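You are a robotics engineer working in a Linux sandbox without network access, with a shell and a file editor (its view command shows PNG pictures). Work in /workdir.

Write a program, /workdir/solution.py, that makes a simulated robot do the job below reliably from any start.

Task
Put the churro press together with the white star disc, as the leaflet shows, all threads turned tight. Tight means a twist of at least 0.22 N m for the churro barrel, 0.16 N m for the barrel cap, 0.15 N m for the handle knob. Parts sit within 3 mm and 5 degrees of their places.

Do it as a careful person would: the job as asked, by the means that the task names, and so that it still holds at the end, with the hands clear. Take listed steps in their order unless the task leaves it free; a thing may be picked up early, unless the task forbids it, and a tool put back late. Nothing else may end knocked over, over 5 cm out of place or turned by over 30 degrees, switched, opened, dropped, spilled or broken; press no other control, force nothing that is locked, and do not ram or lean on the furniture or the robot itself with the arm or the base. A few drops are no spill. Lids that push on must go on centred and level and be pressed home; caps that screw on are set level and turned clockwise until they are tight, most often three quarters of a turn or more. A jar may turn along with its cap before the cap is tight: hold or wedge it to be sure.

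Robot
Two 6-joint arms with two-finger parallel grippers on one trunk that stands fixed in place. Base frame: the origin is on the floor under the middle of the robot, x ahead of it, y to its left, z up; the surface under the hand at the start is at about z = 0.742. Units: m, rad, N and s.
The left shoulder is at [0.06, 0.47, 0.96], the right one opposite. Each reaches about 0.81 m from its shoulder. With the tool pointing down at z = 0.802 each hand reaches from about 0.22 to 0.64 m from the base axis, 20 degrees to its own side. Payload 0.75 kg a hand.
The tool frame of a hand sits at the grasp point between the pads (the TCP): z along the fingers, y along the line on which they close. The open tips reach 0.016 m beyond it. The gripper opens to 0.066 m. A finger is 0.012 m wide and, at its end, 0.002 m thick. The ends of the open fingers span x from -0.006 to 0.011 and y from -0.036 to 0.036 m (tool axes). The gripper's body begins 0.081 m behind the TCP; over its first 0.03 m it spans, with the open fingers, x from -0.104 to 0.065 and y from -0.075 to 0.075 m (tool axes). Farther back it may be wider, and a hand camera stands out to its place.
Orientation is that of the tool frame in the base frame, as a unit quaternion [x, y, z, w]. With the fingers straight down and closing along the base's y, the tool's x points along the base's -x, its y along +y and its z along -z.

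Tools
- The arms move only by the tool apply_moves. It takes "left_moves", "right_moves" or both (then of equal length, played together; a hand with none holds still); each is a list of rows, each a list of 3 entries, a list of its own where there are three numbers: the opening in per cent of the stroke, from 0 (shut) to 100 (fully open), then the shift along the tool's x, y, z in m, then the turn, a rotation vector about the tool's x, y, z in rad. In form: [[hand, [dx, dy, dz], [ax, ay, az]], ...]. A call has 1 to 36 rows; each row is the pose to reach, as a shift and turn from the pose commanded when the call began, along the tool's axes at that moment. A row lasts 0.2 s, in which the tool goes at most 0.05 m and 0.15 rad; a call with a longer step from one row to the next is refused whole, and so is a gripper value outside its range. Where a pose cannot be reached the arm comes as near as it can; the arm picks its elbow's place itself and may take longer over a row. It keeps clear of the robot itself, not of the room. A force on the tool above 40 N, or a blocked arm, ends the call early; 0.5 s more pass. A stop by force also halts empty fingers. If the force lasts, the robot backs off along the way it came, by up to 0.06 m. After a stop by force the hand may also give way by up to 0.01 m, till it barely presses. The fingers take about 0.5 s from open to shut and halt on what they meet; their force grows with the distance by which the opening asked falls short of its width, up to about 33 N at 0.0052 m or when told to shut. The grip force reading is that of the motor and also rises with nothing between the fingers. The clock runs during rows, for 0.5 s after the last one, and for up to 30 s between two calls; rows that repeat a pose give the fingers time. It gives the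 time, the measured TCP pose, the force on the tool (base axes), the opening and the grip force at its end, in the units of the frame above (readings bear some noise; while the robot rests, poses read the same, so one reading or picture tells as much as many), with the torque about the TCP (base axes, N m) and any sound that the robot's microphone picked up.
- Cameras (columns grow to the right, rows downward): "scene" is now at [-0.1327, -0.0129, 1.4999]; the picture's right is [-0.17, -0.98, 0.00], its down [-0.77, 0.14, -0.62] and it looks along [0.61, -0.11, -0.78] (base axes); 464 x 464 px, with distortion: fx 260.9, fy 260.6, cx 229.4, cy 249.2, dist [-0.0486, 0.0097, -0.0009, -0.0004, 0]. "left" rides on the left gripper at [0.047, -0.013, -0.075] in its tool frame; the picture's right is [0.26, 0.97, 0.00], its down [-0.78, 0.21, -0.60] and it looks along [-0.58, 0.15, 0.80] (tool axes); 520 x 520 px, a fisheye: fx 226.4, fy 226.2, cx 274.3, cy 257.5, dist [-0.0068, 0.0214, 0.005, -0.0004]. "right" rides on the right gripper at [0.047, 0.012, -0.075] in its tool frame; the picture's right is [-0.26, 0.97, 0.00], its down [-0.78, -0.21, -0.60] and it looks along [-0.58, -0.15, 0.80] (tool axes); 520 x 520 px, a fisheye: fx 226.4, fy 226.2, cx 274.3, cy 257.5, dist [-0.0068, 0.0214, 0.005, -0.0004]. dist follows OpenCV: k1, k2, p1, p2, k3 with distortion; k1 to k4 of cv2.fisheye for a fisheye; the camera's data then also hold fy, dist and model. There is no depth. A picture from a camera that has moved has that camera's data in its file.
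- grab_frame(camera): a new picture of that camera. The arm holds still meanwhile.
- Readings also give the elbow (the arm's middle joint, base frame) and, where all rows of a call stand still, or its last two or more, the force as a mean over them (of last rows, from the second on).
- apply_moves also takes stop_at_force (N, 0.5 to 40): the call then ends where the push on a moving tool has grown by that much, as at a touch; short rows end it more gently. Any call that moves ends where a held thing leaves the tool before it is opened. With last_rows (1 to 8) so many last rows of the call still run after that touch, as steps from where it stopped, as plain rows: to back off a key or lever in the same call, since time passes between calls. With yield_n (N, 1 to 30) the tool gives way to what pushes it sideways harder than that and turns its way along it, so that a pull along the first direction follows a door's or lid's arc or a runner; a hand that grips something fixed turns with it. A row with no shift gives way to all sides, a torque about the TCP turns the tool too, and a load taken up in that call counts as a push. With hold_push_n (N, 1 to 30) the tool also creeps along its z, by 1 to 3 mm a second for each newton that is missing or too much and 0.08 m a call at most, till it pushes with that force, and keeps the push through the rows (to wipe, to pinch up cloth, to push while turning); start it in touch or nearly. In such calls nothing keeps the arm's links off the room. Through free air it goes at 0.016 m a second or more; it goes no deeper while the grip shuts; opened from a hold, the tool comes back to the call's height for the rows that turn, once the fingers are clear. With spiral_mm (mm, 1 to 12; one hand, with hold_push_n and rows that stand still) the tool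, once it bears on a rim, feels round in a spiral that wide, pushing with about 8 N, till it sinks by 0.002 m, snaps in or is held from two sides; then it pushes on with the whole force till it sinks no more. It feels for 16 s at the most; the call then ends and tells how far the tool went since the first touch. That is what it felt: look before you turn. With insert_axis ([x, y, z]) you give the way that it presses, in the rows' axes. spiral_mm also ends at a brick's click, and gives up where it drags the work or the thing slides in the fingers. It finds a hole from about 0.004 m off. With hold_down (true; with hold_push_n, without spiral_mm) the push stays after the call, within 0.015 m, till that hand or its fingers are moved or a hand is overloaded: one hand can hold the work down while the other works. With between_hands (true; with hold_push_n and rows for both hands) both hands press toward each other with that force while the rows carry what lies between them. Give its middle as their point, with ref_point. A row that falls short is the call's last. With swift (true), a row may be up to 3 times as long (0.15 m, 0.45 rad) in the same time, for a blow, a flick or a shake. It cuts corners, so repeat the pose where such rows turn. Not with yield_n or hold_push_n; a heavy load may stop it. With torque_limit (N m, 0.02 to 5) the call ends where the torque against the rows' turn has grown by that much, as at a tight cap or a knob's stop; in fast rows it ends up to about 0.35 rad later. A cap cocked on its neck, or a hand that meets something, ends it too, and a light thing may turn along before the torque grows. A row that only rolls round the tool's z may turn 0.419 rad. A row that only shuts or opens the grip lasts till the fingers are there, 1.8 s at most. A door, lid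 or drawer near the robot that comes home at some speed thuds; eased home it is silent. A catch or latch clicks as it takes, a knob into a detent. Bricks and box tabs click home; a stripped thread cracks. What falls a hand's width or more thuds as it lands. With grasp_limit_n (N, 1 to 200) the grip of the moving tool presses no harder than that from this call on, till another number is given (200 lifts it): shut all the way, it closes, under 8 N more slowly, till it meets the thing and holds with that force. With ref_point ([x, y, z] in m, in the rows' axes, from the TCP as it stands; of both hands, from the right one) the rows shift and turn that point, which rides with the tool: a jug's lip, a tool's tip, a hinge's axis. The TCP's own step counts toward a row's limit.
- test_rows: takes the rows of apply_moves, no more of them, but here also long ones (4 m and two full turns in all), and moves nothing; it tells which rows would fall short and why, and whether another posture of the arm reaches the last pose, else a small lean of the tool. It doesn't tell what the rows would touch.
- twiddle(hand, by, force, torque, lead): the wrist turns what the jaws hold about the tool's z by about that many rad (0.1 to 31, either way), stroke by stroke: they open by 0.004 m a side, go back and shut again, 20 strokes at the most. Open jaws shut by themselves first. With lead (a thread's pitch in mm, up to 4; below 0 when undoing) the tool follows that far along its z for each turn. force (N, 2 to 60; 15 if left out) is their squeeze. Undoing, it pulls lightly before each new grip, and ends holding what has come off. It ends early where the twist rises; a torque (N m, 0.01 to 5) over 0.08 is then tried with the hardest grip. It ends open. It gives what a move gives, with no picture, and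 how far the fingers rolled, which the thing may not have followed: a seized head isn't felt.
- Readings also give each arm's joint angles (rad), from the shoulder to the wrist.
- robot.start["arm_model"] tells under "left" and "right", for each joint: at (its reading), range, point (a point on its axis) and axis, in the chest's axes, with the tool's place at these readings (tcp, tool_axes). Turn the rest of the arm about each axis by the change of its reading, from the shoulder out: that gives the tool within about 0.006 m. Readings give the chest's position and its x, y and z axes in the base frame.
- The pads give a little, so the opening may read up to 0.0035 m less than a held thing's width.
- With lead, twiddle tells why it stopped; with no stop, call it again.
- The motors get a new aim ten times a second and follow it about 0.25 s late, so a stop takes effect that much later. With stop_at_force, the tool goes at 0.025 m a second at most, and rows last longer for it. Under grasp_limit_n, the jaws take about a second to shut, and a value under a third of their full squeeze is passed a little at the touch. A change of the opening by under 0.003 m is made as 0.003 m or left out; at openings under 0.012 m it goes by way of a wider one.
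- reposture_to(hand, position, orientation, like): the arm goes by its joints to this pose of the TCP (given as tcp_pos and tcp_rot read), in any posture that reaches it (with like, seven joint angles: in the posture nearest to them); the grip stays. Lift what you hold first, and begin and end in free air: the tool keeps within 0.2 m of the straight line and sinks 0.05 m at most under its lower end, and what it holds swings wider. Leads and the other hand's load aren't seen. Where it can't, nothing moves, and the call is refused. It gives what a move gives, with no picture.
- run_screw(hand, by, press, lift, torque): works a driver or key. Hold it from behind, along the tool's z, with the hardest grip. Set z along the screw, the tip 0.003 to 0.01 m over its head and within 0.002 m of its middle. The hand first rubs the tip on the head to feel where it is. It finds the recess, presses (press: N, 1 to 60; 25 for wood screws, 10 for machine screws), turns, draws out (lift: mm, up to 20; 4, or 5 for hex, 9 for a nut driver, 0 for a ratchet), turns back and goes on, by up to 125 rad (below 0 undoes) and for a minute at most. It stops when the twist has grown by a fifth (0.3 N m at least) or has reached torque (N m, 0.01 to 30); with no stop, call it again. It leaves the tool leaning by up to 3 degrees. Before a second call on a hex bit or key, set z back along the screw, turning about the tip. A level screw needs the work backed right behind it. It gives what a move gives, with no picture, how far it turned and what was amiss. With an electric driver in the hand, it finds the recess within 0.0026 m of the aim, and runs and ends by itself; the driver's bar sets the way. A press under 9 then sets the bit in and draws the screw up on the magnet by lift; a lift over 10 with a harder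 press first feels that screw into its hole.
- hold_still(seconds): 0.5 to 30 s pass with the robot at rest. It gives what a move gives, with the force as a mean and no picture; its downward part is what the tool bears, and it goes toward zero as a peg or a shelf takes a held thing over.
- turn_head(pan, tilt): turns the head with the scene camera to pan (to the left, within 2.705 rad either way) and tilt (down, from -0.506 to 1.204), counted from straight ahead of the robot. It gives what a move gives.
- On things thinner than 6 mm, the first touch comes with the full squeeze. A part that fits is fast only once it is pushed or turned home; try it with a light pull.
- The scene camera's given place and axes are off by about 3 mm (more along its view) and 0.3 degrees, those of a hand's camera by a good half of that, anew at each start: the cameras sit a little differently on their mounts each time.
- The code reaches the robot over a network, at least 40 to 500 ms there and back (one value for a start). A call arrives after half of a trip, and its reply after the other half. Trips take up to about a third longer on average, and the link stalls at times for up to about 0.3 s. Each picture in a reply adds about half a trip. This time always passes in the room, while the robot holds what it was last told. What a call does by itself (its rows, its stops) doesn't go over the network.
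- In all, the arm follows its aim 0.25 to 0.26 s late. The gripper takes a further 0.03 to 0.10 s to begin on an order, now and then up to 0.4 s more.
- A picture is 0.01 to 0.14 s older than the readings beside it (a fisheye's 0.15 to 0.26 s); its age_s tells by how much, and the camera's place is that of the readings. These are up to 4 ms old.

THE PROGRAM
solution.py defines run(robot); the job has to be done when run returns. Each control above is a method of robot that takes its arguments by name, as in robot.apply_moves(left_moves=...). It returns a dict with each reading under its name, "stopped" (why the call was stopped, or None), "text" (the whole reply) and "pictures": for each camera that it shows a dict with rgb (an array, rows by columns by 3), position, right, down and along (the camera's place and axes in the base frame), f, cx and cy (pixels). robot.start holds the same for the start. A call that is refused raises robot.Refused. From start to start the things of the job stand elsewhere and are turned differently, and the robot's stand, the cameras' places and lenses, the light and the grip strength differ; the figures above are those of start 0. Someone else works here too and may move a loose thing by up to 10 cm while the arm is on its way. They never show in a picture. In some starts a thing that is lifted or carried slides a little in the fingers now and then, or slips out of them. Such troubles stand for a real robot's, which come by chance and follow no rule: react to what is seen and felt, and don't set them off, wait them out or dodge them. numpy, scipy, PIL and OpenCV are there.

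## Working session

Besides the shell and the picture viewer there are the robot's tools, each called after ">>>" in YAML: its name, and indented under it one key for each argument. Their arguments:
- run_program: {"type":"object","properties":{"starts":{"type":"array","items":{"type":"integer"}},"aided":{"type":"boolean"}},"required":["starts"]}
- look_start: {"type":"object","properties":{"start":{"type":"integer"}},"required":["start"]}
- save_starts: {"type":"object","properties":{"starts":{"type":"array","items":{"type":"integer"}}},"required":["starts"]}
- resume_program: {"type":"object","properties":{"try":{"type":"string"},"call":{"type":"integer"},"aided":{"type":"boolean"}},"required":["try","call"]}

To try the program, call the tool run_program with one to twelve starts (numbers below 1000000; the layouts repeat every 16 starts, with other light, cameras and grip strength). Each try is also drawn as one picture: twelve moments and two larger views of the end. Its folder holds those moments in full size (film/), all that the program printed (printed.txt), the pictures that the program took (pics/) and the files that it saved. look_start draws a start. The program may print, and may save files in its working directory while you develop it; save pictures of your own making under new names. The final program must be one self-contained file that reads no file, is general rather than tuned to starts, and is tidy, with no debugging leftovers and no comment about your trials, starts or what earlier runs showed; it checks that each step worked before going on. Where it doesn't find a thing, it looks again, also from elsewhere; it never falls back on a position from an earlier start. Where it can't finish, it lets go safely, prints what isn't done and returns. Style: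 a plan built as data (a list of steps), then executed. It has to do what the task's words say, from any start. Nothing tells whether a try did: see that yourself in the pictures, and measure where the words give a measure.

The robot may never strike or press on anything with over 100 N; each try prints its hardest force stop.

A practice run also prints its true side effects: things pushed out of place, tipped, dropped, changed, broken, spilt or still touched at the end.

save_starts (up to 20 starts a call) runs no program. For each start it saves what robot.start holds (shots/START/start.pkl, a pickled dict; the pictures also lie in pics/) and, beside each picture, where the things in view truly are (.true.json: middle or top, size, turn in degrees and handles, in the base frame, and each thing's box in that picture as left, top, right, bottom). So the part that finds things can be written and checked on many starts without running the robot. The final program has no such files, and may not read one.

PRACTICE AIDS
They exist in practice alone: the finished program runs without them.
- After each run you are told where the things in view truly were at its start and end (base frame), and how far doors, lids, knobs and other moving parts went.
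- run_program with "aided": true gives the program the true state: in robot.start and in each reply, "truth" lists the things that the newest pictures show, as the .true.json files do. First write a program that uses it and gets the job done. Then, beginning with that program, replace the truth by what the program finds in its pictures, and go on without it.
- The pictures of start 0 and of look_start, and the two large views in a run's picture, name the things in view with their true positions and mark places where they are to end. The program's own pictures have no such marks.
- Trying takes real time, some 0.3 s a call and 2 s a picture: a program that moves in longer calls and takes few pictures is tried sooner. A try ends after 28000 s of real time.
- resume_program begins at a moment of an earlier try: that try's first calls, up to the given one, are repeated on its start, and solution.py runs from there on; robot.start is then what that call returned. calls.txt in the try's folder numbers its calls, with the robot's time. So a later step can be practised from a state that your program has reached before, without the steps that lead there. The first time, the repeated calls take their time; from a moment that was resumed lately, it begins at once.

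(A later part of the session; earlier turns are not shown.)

```bash
cd /workdir; cat src/f_handling.py
```

```text
# ---------------------------------------------------------------- handling

PARKED = postures("right", shift(0.25, -0.52, 1.08) @ DOWN)[0]
# From where the hands look over the table, round by round: x, y (for the right hand), roll and pitch of the tool.
VANTAGES = [[(0.33, -0.16, 0, 0.2), (0.42, -0.12, 1.5, 0), (0.46, -0.16, -1.5, 0.1), (0.38, -0.05, 2.9, 0.3)],
            [(0.3, -0.28, -2.4, 0.2), (0.5, -0.28, 2.4, 0.3), (0.52, -0.05, 2.9, 0.6), (0.3, 0.04, 0.8, 0.4)]]


class Workshop:
    """The robot at its table: looks, takes parts and sets them down."""

    def __init__(self, robot):
        self.robot, self.world = robot, World()
        self.world.read(robot.start)
        self.arms = {side: Arm(robot, self.world, side) for side in SIDES}

    def snap(self, camera):
        picture = self.world.picture(camera, self.robot.grab_frame(camera=camera)["pictures"][camera])
        if camera in SIDES and self.arms[camera].gape and self.world.pose(camera)[2, 2] < -0.8:
            self.world.learn_mount(picture)
        return picture

    def look(self, camera, names=None, sought=()):
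        return self.world.learn(self.snap(camera), names, sought)

    def park(self, side):
        if abs(self.arms[side].q - PARKED)[:3].max() > 0.1:
            self.arms[side].travel(PARKED)

    def survey(self):
        """Looks over the whole table until the places of all parts are known."""
        world = self.world
        for side in SIDES:
            self.park(side)
        self.robot.turn_head(pan=0, tilt=0.9)
        survey = Survey(world, [self.snap("scene")])
        if not world.bearer:
            survey.find(LANDMARKS, slice(1))
        level = max([1.0] + [carry(world.pose(name), KINDS[name].shape.hull)[:, 2].max() + 0.07
                             for name in world.present() if world.root(name) == "table"])
        for vantages in VANTAGES:
            for side in (side for side in SIDES if not world.borne(side)):
                self.arms[side].gape = STROKE
                for x, y, roll, pitch in vantages:
                    tool = shift(x, y, level) @ turn("z", 0.9) @ turn("y", -pitch) @ DOWN @ turn("z", roll)
                    self.arms[side].travel(postures("right", tool)[0])
                    survey.pictures.append(self.snap(side))
                self.park(side)
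            survey.revise()
            lacking = [name for name in KINDS if KINDS[name].grips and name not in world.present()]
            if not lacking:
                return
        raise Setback(f"not to be found: {', '.join(lacking)}")

    def holder(self, name):
        return self.arms[self.world.root(name)]

    def clasps(self, arm, name):
        """Whether the fingers are as far apart as that part is wide."""
        return -4.5 * MM < arm.opening - KINDS[name].width < 3 * MM

    def confirm(self, side, name):
        support = self.look(side, sought=[name])
        if max(support.get(part, 0) for part in (name, *self.world.borne(name))) < SEEN:
            raise Setback(f"the {name} is not where it should be")

    def approach(self, name, side, way):
        """Brings the open fingers of a hand around a part, looking at it on the way."""
        world, arm, kind = self.world, self.arms[side], KINDS[name]
        arm.gape = min(kind.width + (12 if kind.wall else 22) * MM, STROKE)
        away, grasp = standoff(way.tool), inverse(world.pose(name)) @ way.tool
        arm.travel(arm.nearest(shift(*away) @ way.tool, way.q))
        for share in (0.45, 0):
            world.unsettle(name, 2 * MM)
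            self.confirm(side, name)
            tool = shift(*share * away) @ world.pose(name) @ grasp
            arm.glide(tool)
        arm.settle(tool, within=1.2 * MM, height=max(MM, kind.bite / 3))

    def pick(self, name, hold):
        world, arm, kind = self.world, self.arms[hold.side], KINDS[name]
        self.park(OTHER[hold.side])
        ways = stances(Clearance(world, hold.side, (name, *world.borne(name))), name, world.pose(name), hold.grasp(kind))
        if not ways:
            raise Setback(f"there is no room to take the {name}")
        self.approach(name, hold.side, ways[0])
        arm.grip(0, 10 if kind.wall else 200)
        if not self.clasps(arm, name):
            raise Setback(f"the fingers missed the {name}")
        pose = world.relative(name, hold.side)
        world.put(name, hold.side, arm.tool @ shift(y=-carry(pose, (0, 0, hold.height))[1] - hold.aside) @ pose)
        world.loosen(name, (MM, 0.4 * MM, MM), np.array([1.5, 3, 1.5]) * (3 if kind.wall else 1) * DEG, hold.pad(kind))
        arm.glide(shift(z=35 * MM) @ arm.tool)
        self.confirm(hold.side, name)

    def topple(self, name):
        """Pushes a bar that stands on its edge over with a fingertip."""
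        world, kind = self.world, KINDS[name]
        middle = world.middle(name)
        flat = shift(*middle[:2], world.ground(middle)) @ turn("z", heading(world.pose(name)))
        ways = options(world, name, flat, [hold for hold in holds(name) if not hold.along])
        if not ways:
            raise Setback(f"there is no room to lay the {name} flat")
        hold = min(ways, key=lambda hold: ways[hold].cost)
        arm, way = self.arms[hold.side], ways[hold]
        self.park(OTHER[hold.side])
        self.approach(name, hold.side, Stance(way.cost, shift(z=kind.shape.height) @ way.tool, way.q))
        push = shift(*unit(way.tool[:2, 1]) * (arm.gape / 2 + 8 * MM))
        arm.glide(push @ arm.tool, 4 * MM, free=False)
        world.lay(name, shift(*(world.middle(name) - middle + 0.6 * push[:3, 3])[:2]) @ flat, 5 * MM)
        arm.glide(shift(*standoff(arm.tool)) @ arm.tool)
        self.confirm(hold.side, name)

    def let_go(self, name, by=8 * MM):
        self.holder(name).grip(KINDS[name].width + 2 * by)

    def hover(self, name, pose, lift, without=()):
        """Brings a held part to that height above a pose. Gives the pose, turned about its axis as suits the arm."""
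        arm = self.holder(name)
        grasp = inverse(self.world.relative(name, arm.side))
        ways = stances(Clearance(self.world, arm.side, without, alone=True), name, pose, grasp, lift)
        if not ways:
            raise Setback(f"the {name} cannot be brought to its place as it is held")
        arm.travel(arm.nearest(shift(z=lift) @ ways[0].tool, ways[0].q))
        return ways[0].tool @ inverse(grasp)

    def tool_for(self, name, pose):
        return pose @ inverse(self.world.relative(name, self.world.root(name)))

    def sink(self, name, pose):
        """Lowers a held part towards a pose until it is stopped. Gives how far above the pose it then is."""
        arm = self.holder(name)

        def left():
            return (self.world.pose(name) - pose)[2, 3]

        start = left()
        while left() > -8 * MM:
            before = left()
            step = 15 * MM if 18 * MM < before < start - 40 * MM else 6 * MM
            arm.glide(self.tool_for(name, shift(z=before - step) @ pose), step / 3, free=False)
            if left() > before - step / 3:
                arm.play([arm.pressing(arm.q, 8)] * 3)
                if left() > before - step / 2:
                    break
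        return left()

    def set_down(self, name, pose):
        world, arm = self.world, self.holder(name)
        level = -(KINDS[name].shape.points @ pose[2, :3]).min()
        pose = self.hover(name, shift(z=world.height() + level - pose[2, 3]) @ pose, 25 * MM)
        self.look(arm.side, sought=[name])
        pose[2, 3] = world.height() + level
        arm.glide(self.tool_for(name, pose), 3 * MM, free=False)
        self.sink(name, pose)
        pose[:2, 3] = world.pose(name)[:2, 3]
        arm.ease()
        self.let_go(name)
        world.lay(name, pose, 2 * MM)
        arm.glide(shift(*standoff(arm.tool)) @ arm.tool)
        self.confirm(arm.side, name)

    def fetch(self, name, wanted):
        """Gets a part into one of the wanted holds, setting it down on the way if need be."""
        for _ in range(5):
            hold, station = route(self.world, name, wanted) or (None, None)
            if hold is None:
                break
            self.pick(name, hold)
            if station is None:
                return
            self.set_down(name, station)
        raise Setback(f"no hand gets the hold on the {name} that it needs")

    def empty_hands(self):
        world = self.world
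        for side, name in [(side, name) for side in SIDES for name in world.borne(side)[:1]]:
            clearance, grasp = Clearance(world, side, alone=True), inverse(world.relative(name, side))
            places = (pose for tilt in (0, *KINDS[name].rests) for poses in berths(world, name, tilt, remoteness)
                      for pose in poses if stances(clearance, name, pose, grasp, 25 * MM))
            pose = next(places, None)
            if pose is None:
                raise Setback(f"there is no place for the {name}")
            self.set_down(name, pose)
```

```bash
cd /workdir; cat src/g_assembly.py; cat src/h_plan.py
```

```text
# ---------------------------------------------------------------- assembling

@dataclass(frozen=True)
class Seat:
    """Where a part goes. Heights are those of its underside, on the axis of the part named."""
    base: str
    gates: tuple            # (part, height) of each opening that it has to meet, from the top down
    rest: float             # where it stops when it is only pushed
    tilts: tuple = None     # the range of holds in which either hand may bring it; None for the right, from above


@dataclass(frozen=True)
class Thread:
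    turns: float
    pitch: float
    tight: float
    counter: str            # the part that the left hand holds against the turn
    grip: float             # how high on the part the right fingertips come


SEATS = {
    "star disc": Seat("foot", (("foot", 35.7 * MM),), 18 * MM, (-46 * DEG, 46 * DEG)),
    "ring": Seat("foot", (("foot", 35.7 * MM),), 23.6 * MM, (-46 * DEG, 46 * DEG)),
    "barrel": Seat("foot", (("foot", 35.7 * MM),), 33 * MM),
    "plunger": Seat("barrel", (("barrel", 120 * MM),), 0.5 * MM, (-46 * DEG, 91 * DEG)),
    "cap": Seat("barrel", (("plunger", 172.7 * MM), ("barrel", 120 * MM)), 118.8 * MM),
    "handle": Seat("plunger", (("plunger", 172.7 * MM),), 149.7 * MM),
    "knob": Seat("plunger", (("plunger", 172.7 * MM),), 170.2 * MM),
}
THREADS = {
    "barrel": Thread(2, 3 * MM, 0.22, "foot", 104 * MM),
    "cap": Thread(2, 3 * MM, 0.16, "barrel", 1 * MM),
    "knob": Thread(6, 1 * MM, 0.15, "handle", 5 * MM),
}
COUNTER_HOLDS = {
    "foot": [Hold("left", tilt * DEG, 28 * MM) for tilt in (-60, -63)],
    "barrel": [Hold("left", -90 * DEG, height * MM) for height in (55, 70)],
    "handle": [Hold("left", tilt * DEG, 6 * MM, along=36 * MM) for tilt in (80, 90)],
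}
WORKPLACE = np.array([0.33, -0.07])
# How far from the press each loose part has to lie, and how long a lane towards the left shoulder it has to leave.
ELBOW_ROOM = {"star disc": (0.075, 0), "ring": (0.075, 0), "plunger": (0.125, 0.25), "barrel": (0.11, 0),
              "cap": (0.11, 0), "handle": (0.13, 0), "knob": (0.11, 0)}
SPARE_TORQUE = 0.16  # what the friction of wrist and thread may take from the twist that is read
FIRST_TURN = 1.5     # how far a thread is turned by the grip that brought it
GAP = 5 * MM         # how far above an opening a part is lined up


def workable(spots, margin=0.0):
    """Whether the right hand can point straight down on a press at these spots."""
    return (reach("right", spots) < 0.53 + margin) & (spots[..., 0] > NEAREST - margin)


def crowds(name, spots, sites, margin=0.0):
    """Whether a loose part at a spot is in the way of a press at a site."""
    room, length = ELBOW_ROOM[name]
    lane = unit(sided("left", SHOULDER)[:2, 3] - sites)
    along = np.clip(((spots - sites) * lane).sum(-1), 0, length)
    return norm(spots - sites - along[..., None] * lane) < room + margin


class Job(Workshop):
    """The steps of the leaflet. The right hand turns; the left hand holds against it."""

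    def __init__(self, robot):
        super().__init__(robot)
        self.place, self.fitted, self.steadied = WORKPLACE, set(), None
        self.done = set()
        self.wound = {}  # how far each thread has been turned

    def press(self):
        return ["foot"] + self.world.borne("foot")

    def on_press(self, name):
        return name in self.press()

    def above(self, base, height, like=np.eye(4)):
        """The level pose at some height on a part's axis."""
        return shift(*carry(self.world.pose(base), (0, 0, height))) @ turn("z", heading(like))

    def watch(self, side, name):
        """Looks at a part and the press with a hand's camera, and with that of the hand that holds the press."""
        self.world.let_slide("foot", MM)
        names = list({name, *self.press()})
        views = [self.look(camera, names, [name, "foot"]) for camera in ["left"] * (self.steadied == "handle") + [side]]
        support = {part: max(view.get(part, 0) for view in views) for part in set().union(*views)}
        if support.pop(name, 0) < SEEN:
            raise Setback(f"the {name} is not where it should be")
        if max(support.values(), default=1) < SEEN:
            raise Setback("the press is not where it should be")

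    def glance(self):
        """Looks over the table with the head, to see whether a part has been moved."""
        support = self.look("scene")
        for name in self.loose():
            if support.get(name, 1) < 0.1 and not KINDS[name].wall:
                raise Setback(f"the {name} seems to have been moved")

    # ---- making room

    def loose(self):
        return [name for name in ELBOW_ROOM if self.world.bearer[name] == "table"]

    def shift_to(self, name, places):
        """Stands a part in the first of some places to which it can be brought."""
        self.unblock(name)
        for pose in places:
            wanted = options(self.world, name, pose)
            if route(self.world, name, wanted):
                self.fetch(name, wanted)
                return self.set_down(name, pose)
        raise Setback(f"there is no place for the {name}")

    def handy(self, name, pose):
        """Whether the hand that fits a part could take it at that pose with the whole press standing at its place."""
        if SEATS[name].tilts or name == "barrel":
            return True
        world, barrel = copy.copy(self.world), KINDS["barrel"].shape.hull
        world.clutter = np.vstack([world.clutter, barrel * (1.3, 1.3, 1.75) + (*self.place, world.height())])
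        return bool(options(world, name, pose, [hold for hold in holds(name) if hold.side == "right"],
                            without=["foot", *itertools.takewhile(name.__ne__, SEATS)]))

    def set_aside(self, name, away_from=None):
        """Moves a part to where it is in the way neither of the press nor of the other part named."""
        def cost(spots):
            barred = crowds(name, spots, self.place, 15 * MM)
            if away_from:
                barred |= norm(spots - self.world.middle(away_from)[:2]) < 0.22
            return np.where(barred, np.inf, abs(remoteness(spots) - 0.15 * (name == "plunger")))

        self.shift_to(name, (pose for poses in berths(self.world, name, 0, cost) for pose in poses
                             if self.handy(name, pose)))

    def unblock(self, name):
        """Sees to it that a hand can take a part, moving away others that keep both hands from it."""
        if name == "handle" and lean(self.world.pose(name)) > 1:
            self.topple(name)
        world, pose = self.world, self.world.pose(name)
        for _ in range(4):
            if options(world, name, pose):
                return
            blockers = self.loose()
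            for other in sorted(blockers, key=lambda other: -norm(world.middle(other) - world.middle(name))):
                if options(world, name, pose, without=set(blockers) - {other}):
                    blockers.remove(other)
            movable = [other for other in blockers if options(world, other, world.pose(other))]
            if not (movable and options(world, name, pose, without=blockers)):
                break
            self.set_aside(movable[0], name)
        raise Setback(f"no hand can take the {name} as it lies")

    def site(self, name):
        """Stands the foot where both hands can work on it, and moves the parts that would be in their way."""
        world = self.world
        self.empty_hands()

        def cost(spots):
            crowding = sum(crowds(part, world.middle(part)[:2], spots) for part in self.loose())
            return np.where(workable(spots), norm(spots - WORKPLACE) + 0.08 * crowding, np.inf)

        here, best = world.pose(name)[:2, 3], next(free_spots(world, self.loose() + self.press(), 36 * MM, cost), None)
        if best is None:
            raise Setback("there is no room to work")
        stays = lean(world.pose(name)) < 0.1 and (cost(here) < cost(best) + 0.06 or norm(here - best) < 15 * MM)
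        self.place = here if stays else best
        for part in self.loose():
            if crowds(part, world.middle(part)[:2], self.place) or not self.handy(part, world.pose(part)):
                self.set_aside(part)
        if not stays and "barrel" in self.fitted:
            self.park("right")
            self.steady("barrel")
            self.steadied = None
            world.put(name, "left", world.pose(name))
            self.arms["left"].glide(shift(z=25 * MM) @ world.pose("left"))
            self.set_down(name, shift(*best, world.height()))
        elif not stays:
            self.shift_to(name, [shift(*best, world.height())])
        self.fitted.add(name)

    # ---- putting parts on

    def bring(self, name):
        """Fetches a part and holds it over its place."""
        world, seat = self.world, SEATS[name]
        top = self.above(*seat.gates[0], world.pose(seat.base))
        low = top if seat.base == "foot" else self.above(seat.base, seat.rest, top)
        lift = (top - low)[2, 3] + 12 * MM + 2 * KINDS[name].bite
        among = ([hold for hold in holds(name) if seat.tilts[0] < hold.tilt < seat.tilts[1]] if seat.tilts
                 else [Hold("right", 0, KINDS[name].grips[0])])
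        if world.root(name) not in SIDES:
            self.release()
            self.glance()
            self.unblock(name)
            self.fetch(name, options(world, name, low, among, lift, self.press()))
        return self.hover(name, low, lift, self.press())

    def line_up(self, name, like, base, height):
        """Centres a held part at some height on the axis of another."""
        world, arm = self.world, self.holder(name)
        arm.glide(self.tool_for(name, self.above(base, height + 2 * MM, like)), 3 * MM)
        for _ in range(6):
            self.watch(arm.side, name)
            goal = self.above(base, height, like)
            off = gap(goal, world.pose(name))
            if norm(off[:2]) < 0.7 * MM and abs(off[2]) < 2 * MM and norm(off[3:5]) < 2 * DEG:
                return
            arm.settle(self.tool_for(name, goal), world.relative(name, arm.side)[:3, 3], 0.5 * MM, 1.5 * MM)

    def drop_in(self, name):
        """Lays a flat part into the foot."""
        if self.on_press(name):
            return self.inspect(name)
        world, seat = self.world, SEATS[name]
        like, arm = self.bring(name), self.holder(name)
        world.let_slide("foot", 2 * MM)
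        self.watch(arm.side, name)
        self.line_up(name, like, "foot", seat.gates[0][1] + 4 * MM)
        self.let_go(name, 3 * MM)
        self.leave(name)
        arm.glide(shift(z=25 * MM) @ arm.tool)
        self.check_seated(arm.side, name)

    def level(self, name):
        """How high a part should sit on its base by now."""
        pitch = THREADS[name].pitch if name in THREADS else 0
        return SEATS[name].rest - pitch * self.wound.get(name, 0) / (2 * np.pi)

    def leave(self, name, within=1.5 * MM):
        """Takes a part to sit in its place."""
        base = SEATS[name].base
        self.world.put(name, base, self.above(base, self.level(name), self.world.pose(name)))
        self.world.loosen(name, within * np.array([0.6, 0.6, 1]), within * np.array([17, 17, 35 * bool(KINDS[name].symmetry)]))

    def check_seated(self, side, name):
        self.watch(side, name)
        pose = self.world.relative(name, SEATS[name].base)
        doubt = np.sqrt(self.world.doubt.diagonal()[self.world.at[name]])
        off = abs(np.r_[pose[:3, 3] - self.level(name) * UP, lean(pose)]) - 2 * doubt[:4]
        if (off > (2.5 * MM, 2.5 * MM, 3 * MM, 5 * DEG)).any():
            self.fitted.discard(name)
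            raise Setback(f"the {name} does not sit in its place")
        self.fitted.add(name)

    def inspect(self, name):
        """Looks from several sides at a part that has been left on the press, until it is seen to sit in its place."""
        arm = self.arms["right"]
        self.park("left")
        for roll in np.linspace(-1.2, 1.2, 4):
            arm.gape = STROKE
            arm.travel(self.astride(SEATS[name].base, self.level(name) + KINDS[name].shape.height + 30 * MM, roll))
            self.leave(name)
            with contextlib.suppress(Setback):
                return self.check_seated("right", name)
            if name in FLAT:
                self.rake(roll)
        raise Setback(f"the {name} does not sit in its place")

    def rake(self, roll):
        """Pushes whatever has caught on the rim of the foot inwards from two sides, and then down."""
        arm = self.arms["right"]
        for gape, height in MM * np.array([(66, 1.8), (46, 18), (38, -8), (38, 20)]):
            tool = self.world.tool("right", self.astride("foot", KINDS["foot"].shape.height + height, roll))
            arm.grip(gape, 8)
            arm.glide(tool, 4 * MM, free=height > 0)
            if gape > KINDS["foot"].width:
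                arm.settle(tool, within=MM, height=MM)

    def push(self, name, like, base, height):
        """Lowers a held part to some height on the axis of another, coaxing it wherever it catches."""
        before = 110 * MM
        while self.sink(name, self.above(base, height, like)) > 3 * MM:
            self.world.unsettle(name, 2 * MM)
            self.watch(self.world.root(name), name)
            short = self.world.relative(name, base)[2, 3] - height
            if short < 5 * MM:
                return
            if short > before - 2 * MM:
                raise Setback(f"the {name} stopped {short / MM:.0f} mm short")
            before = short
            self.coax(name)

    def coax(self, name):
        """Presses on a held part that has caught: turning it to and fro if it is held from above, else harder."""
        arm = self.holder(name)
        angles = () if SEATS[name].tilts else (0.15, -0.15, 0.8, -0.8, 0) if KINDS[name].symmetry else (-0.3, 0)
        arm.play([arm.pressing(arm.q, 12 if angles else 24)] * 3)
        start, level = arm.aim[5], arm.tool[2, 3]
        for angle in angles:
            if arm.tool[2, 3] > level - 3 * MM or not angle:
                arm.play([np.r_[arm.aim[:5], roll] for roll in np.linspace(arm.aim[5], start + angle, 12)])

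    def put_on(self, name):
        """Pushes a part onto its seat, and starts its thread if it has one."""
        if name in self.fitted:
            return
        if self.on_press(name):
            return self.inspect(name)
        world, seat, thread = self.world, SEATS[name], THREADS.get(name)
        like, arm = self.bring(name), self.holder(name)
        if thread:
            if thread.counter != "foot":
                self.steady(thread.counter)
            seated = arm.nearest(self.tool_for(name, self.above(seat.base, seat.rest, like)), arm.q)
            first, last = self.free_roll(arm.q, seated)
            first = max(first, min(arm.q[5], last - FIRST_TURN))
            like = turn("z", arm.q[5] - first) @ like
            arm.roll_to(first)
        world.let_slide("foot", 2 * MM)
        self.watch(arm.side, name)
        for gate, following in zip(seat.gates, seat.gates[1:] + (None,)):
            self.line_up(name, like, gate[0], gate[1] + GAP)
            if following:
                self.push(name, like, following[0], following[1] + 24 * MM)
                world.unsettle(gate[0], 3 * MM)
        self.push(name, like, seat.base, seat.rest)
        if thread:
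            self.wound[name] = 0.0
            self.stroke(name, min(first + FIRST_TURN, last))
        arm.ease()
        if name == "plunger":  # its short piston would let it lean
            self.look(arm.side, self.press())
            arm.settle(self.tool_for(name, self.above(seat.base, seat.rest, like)), PADS, MM)
        self.let_go(name)
        self.leave(name)
        self.check_seated(arm.side, name)
        if not thread:
            self.withdraw(arm)

    def withdraw(self, arm):
        arm.glide(arm.tool @ shift(z=-75 * MM), 12 * MM)

    # ---- holding against the turn

    def steady(self, name):
        """Takes a part of the press with the left hand."""
        world, arm = self.world, self.arms["left"]
        if self.steadied == name:
            return
        ways = options(world, name, world.pose(name), COUNTER_HOLDS[name], without=self.press())
        if not ways:
            raise Setback(f"there is no room to hold the {name}")
        way = min(ways.values(), key=lambda stance: stance.cost)
        offset = shift(*-world.pose(name)[:3, 3]) @ way.tool
        arm.gape = min(KINDS[name].width + 22 * MM, STROKE)
        arm.travel(arm.nearest(way.tool @ shift(z=-60 * MM), way.q))
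        for back in (30 * MM, 0):
            self.look("left", self.press())
            arm.glide(shift(*world.pose(name)[:3, 3]) @ offset @ shift(z=-back))
        arm.settle(shift(*world.pose(name)[:3, 3]) @ offset, within=1.2 * MM)
        arm.grip(0)
        self.steadied = name
        if not self.clasps(arm, name):
            raise Setback(f"the left fingers missed the {name}")

    def release(self):
        if self.steadied:
            arm = self.arms["left"]
            arm.ease()
            arm.grip(KINDS[self.steadied].width + 22 * MM)
            self.steadied = None
            self.withdraw(arm)
            self.world.let_slide("foot", 2 * MM)

    # ---- turning

    def free_roll(self, *postures):
        """The widest range in which the right wrist can roll at these postures."""
        arm, clearance = self.arms["right"], Clearance(self.world, "right", self.press())
        clearance.load = clearance.load[:0]
        angles = np.arange(-2.8, 2.81, 0.05)
        rooms = np.array([min(clearance.room(np.r_[q[:5], angle], min(arm.opening + 8 * MM, STROKE)) for q in postures) for angle in angles])
        runs, _ = ndimage.label(rooms > min(12 * MM, rooms.max() - 11 * MM))
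        free = angles[runs == 1 + np.bincount(runs)[1:].argmax()]
        log("roll", free[0], free[-1], rooms.min(), rooms.max())
        return free[0], free[-1]

    def astride(self, name, height, roll):
        """The right arm's posture with its fingertips around a part of the press."""
        q = self.arms["right"].nearest(self.above(name, height + FINGERTIP[0, 2]) @ DOWN, PARKED)
        return np.r_[q[:5], roll]

    def unwound(self, name):
        """How far a thread is still to be turned."""
        return 2 * np.pi * THREADS[name].turns - self.wound[name]

    def stroke(self, name, last):
        """Turns the part in the right hand until the wrist is at that angle, feeling its twist towards the end.

        Tells whether it is tight or, if the left hand does not hold against it, run down."""
        arm, thread, firm = self.arms["right"], THREADS[name], 0
        arm.play([arm.pressing(arm.q, 5 if self.steadied else 15)] * 2)
        while arm.aim[5] < last - 0.02:
            drawing = arm.twist() > 0.14 or (self.steadied and -0.4 < self.unwound(name) < 0)
            before, step = arm.q[5], 0.035 if drawing else np.clip(self.unwound(name) - 0.7, 0.14, 1.5)
            arm.roll_to(min(arm.aim[5] + step, last))
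            self.wound[name] += arm.q[5] - before
            log("twist", arm.twist(), round(self.unwound(name), 2), arm.opening, tr(name), tr(thread.counter))
            if not self.clasps(arm, name):
                return False
            firm = firm + 1 if arm.twist() > thread.tight + SPARE_TORQUE * bool(self.steadied) else 0
            if firm == 2 or (self.unwound(name) < -0.1 and not self.steadied):
                return True
        return False

    def screw(self, name):
        """Turns a part of the press, stroke by stroke, as far as it goes."""
        world, arm, thread = self.world, self.arms["right"], THREADS[name]
        gape = KINDS[name].width + 10 * MM
        arm.grip(gape)
        first, last = self.free_roll(self.astride(name, thread.grip, 0))
        if norm((arm.tool - world.tool("right", self.astride(name, thread.grip, 0)))[:3, 3]) > 30 * MM:
            arm.travel(self.astride(name, thread.grip + 75 * MM, (first + last) / 2))
            self.watch("right", name)
        limit = min(self.unwound(name), 0) - 2 * np.pi
        while self.unwound(name) > limit:
            arm.glide(world.tool("right", self.astride(name, thread.grip, arm.q[5])))
            arm.roll_to(first)
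            arm.settle(world.tool("right", self.astride(name, thread.grip, first)), within=MM, height=2 * MM)
            arm.grip(0)
            if not self.clasps(arm, name):
                raise Setback(f"the fingers missed the {name}")
            home = self.stroke(name, last)
            arm.ease()
            arm.grip(gape)
            world.placed[name][2, 3] -= thread.pitch * (arm.q[5] - first) / (2 * np.pi)
            world.loosen(name, (0, 0, 0.3 * MM * (arm.q[5] - first)), (0, 0, 0))
            world.let_slide("foot", 2 * MM)
            self.watch("right", name)
            log("depth", world.relative(name, SEATS[name].base)[:3, 3] * 1e3, round(self.level(name) * 1e3, 1), tr(name), tr(SEATS[name].base))
            if home:
                return self.withdraw(arm)
            if self.steadied and not self.clasps(self.arms["left"], self.steadied):
                raise Setback(f"the left fingers have lost the {self.steadied}")
        raise Setback(f"the {name} does not draw tight")

    def tighten(self, name):
        self.steady(THREADS[name].counter)
        self.screw(name)
        self.release()
        self.wound[name] = 2 * np.pi * THREADS[name].turns
        self.check_seated("right", name)

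    def square_up(self, name):
        """Turns the plunger's square so that the handle will point at the left hand."""
        world, arm = self.world, self.arms["right"]
        grasp = COUNTER_HOLDS["handle"][0].grasp(KINDS["handle"])
        ways = stances(Clearance(world, "left", self.press(), alone=True), "handle", self.above(name, SQUARE[0]), grasp,
                       every=10 * DEG)
        if not ways:
            raise Setback("there is no room to hold the handle")
        wanted = heading(ways[0].tool @ inverse(grasp))
        arm.travel(self.astride(name, SQUARE[0] + 45 * MM, 0))
        arm.grip(24 * MM)
        world.unsettle(name, 2 * MM)
        self.watch("right", "cap")
        arm.glide(world.tool("right", self.astride(name, SQUARE[0] + 4 * MM, 0)) @ shift(-2 * MM))
        for _ in range(4):
            arm.grip(0)
            flat = arm.opening < 2 * SQUARE_HALF
            if flat:
                arm.roll_to(arm.q[5] + wrap(heading(arm.tool) - wanted, np.pi / 2))
                arm.ease()
            log("square", arm.opening, heading(arm.tool) / DEG, tr(name))
            arm.grip(22 * MM)
            if flat:
                found = wanted + wrap(heading(arm.tool) - wanted, np.pi / 2)
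                world.placed[name] = world.placed[name] @ turn("z", found - heading(world.pose(name)))
                return self.withdraw(arm)
            arm.roll_to(arm.q[5] + 0.7)
        raise Setback("the fingers do not find the flats of the plunger's square")

    # ---- after a setback

    def disengage(self):
        """Brings both hands into free air, with what they still hold."""
        world = self.world
        self.steadied = None
        for side in SIDES[::-1]:
            arm = self.arms[side]
            arm.ease()
            for name in world.borne(side)[:1]:
                arm.play([arm.aim] * 4)
                if name in self.wound:
                    self.leave(name)
                elif not self.clasps(arm, name):
                    world.lose(name)
                    world.fallen.add(name)
            if world.borne(side):
                name = world.borne(side)[0]
                top = max(carry(world.pose(part), KINDS[part].shape.points)[:, 2].max() for part in self.press())
                threaded = name != "foot" and norm((world.pose(name) - world.pose("foot"))[:2, 3]) < 30 * MM
                arm.glide(shift(z=25 * MM + threaded * max(top - world.pose(name)[2, 3], 0)) @ arm.tool)
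            else:
                if not arm.gape:
                    arm.grip(arm.opening + 16 * MM)
                if Clearance(world, side).room(arm.q, arm.opening) < 25 * MM:
                    self.withdraw(arm)

    def recover(self, afresh):
        """Finds out anew where everything is. To begin afresh, the hands also put down what they hold."""
        self.disengage()
        self.survey()
        self.wound = {name: angle for name, angle in self.wound.items() if self.on_press(name)}
        self.fitted = {*filter(self.on_press, self.fitted), *self.wound}
        if norm(self.world.pose("foot")[:2, 3] - self.place) > 15 * MM:
            self.fitted.discard("foot")
        if afresh:
            self.empty_hands()

    def stand_back(self):
        for deed in (self.disengage, self.empty_hands, lambda: self.park("right"), lambda: self.park("left")):
            try:
                deed()
            except (Setback, self.robot.Refused) as trouble:
                print(f"standing back: {trouble}")
# ---------------------------------------------------------------- the plan

PLAN = [
    ("site", "foot"),
    ("drop_in", "star disc"),
    ("drop_in", "ring"),
    ("put_on", "barrel"),
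    ("screw", "barrel"),
    ("tighten", "barrel"),
    ("put_on", "plunger"),
    ("put_on", "cap"),
    ("tighten", "cap"),
    ("square_up", "plunger"),
    ("put_on", "handle"),
    ("put_on", "knob"),
    ("tighten", "knob"),
]
ATTEMPTS = 6


def execute(job, plan):
    """Carries out the steps in turn; after a setback, also those again whose part has left its place."""
    setbacks, bearings = collections.Counter(), bool(job.done)
    while (step := next((step for step in plan if step not in job.done), None)) and setbacks[step] < ATTEMPTS:
        action, name = step
        try:
            if bearings:
                getattr(job, action)(name)
                job.done.add(step)
            else:
                job.recover(setbacks[step] > 1)
                job.done = {(action, name) for action, name in job.done if name in job.fitted}
                bearings = True
        except (Setback, job.robot.Refused) as trouble:
            print(f"{action} {name}: {trouble}")
            setbacks[step] += 1
            bearings = False


def run(robot):
    job = Job(robot)
    execute(job, PLAN)
    job.stand_back()
    undone = [" ".join(step) for step in PLAN if step not in job.done]
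    if undone:
        print("Not done:", ", ".join(undone))
    else:
        print("The churro press is put together and its threads are tight.")
```

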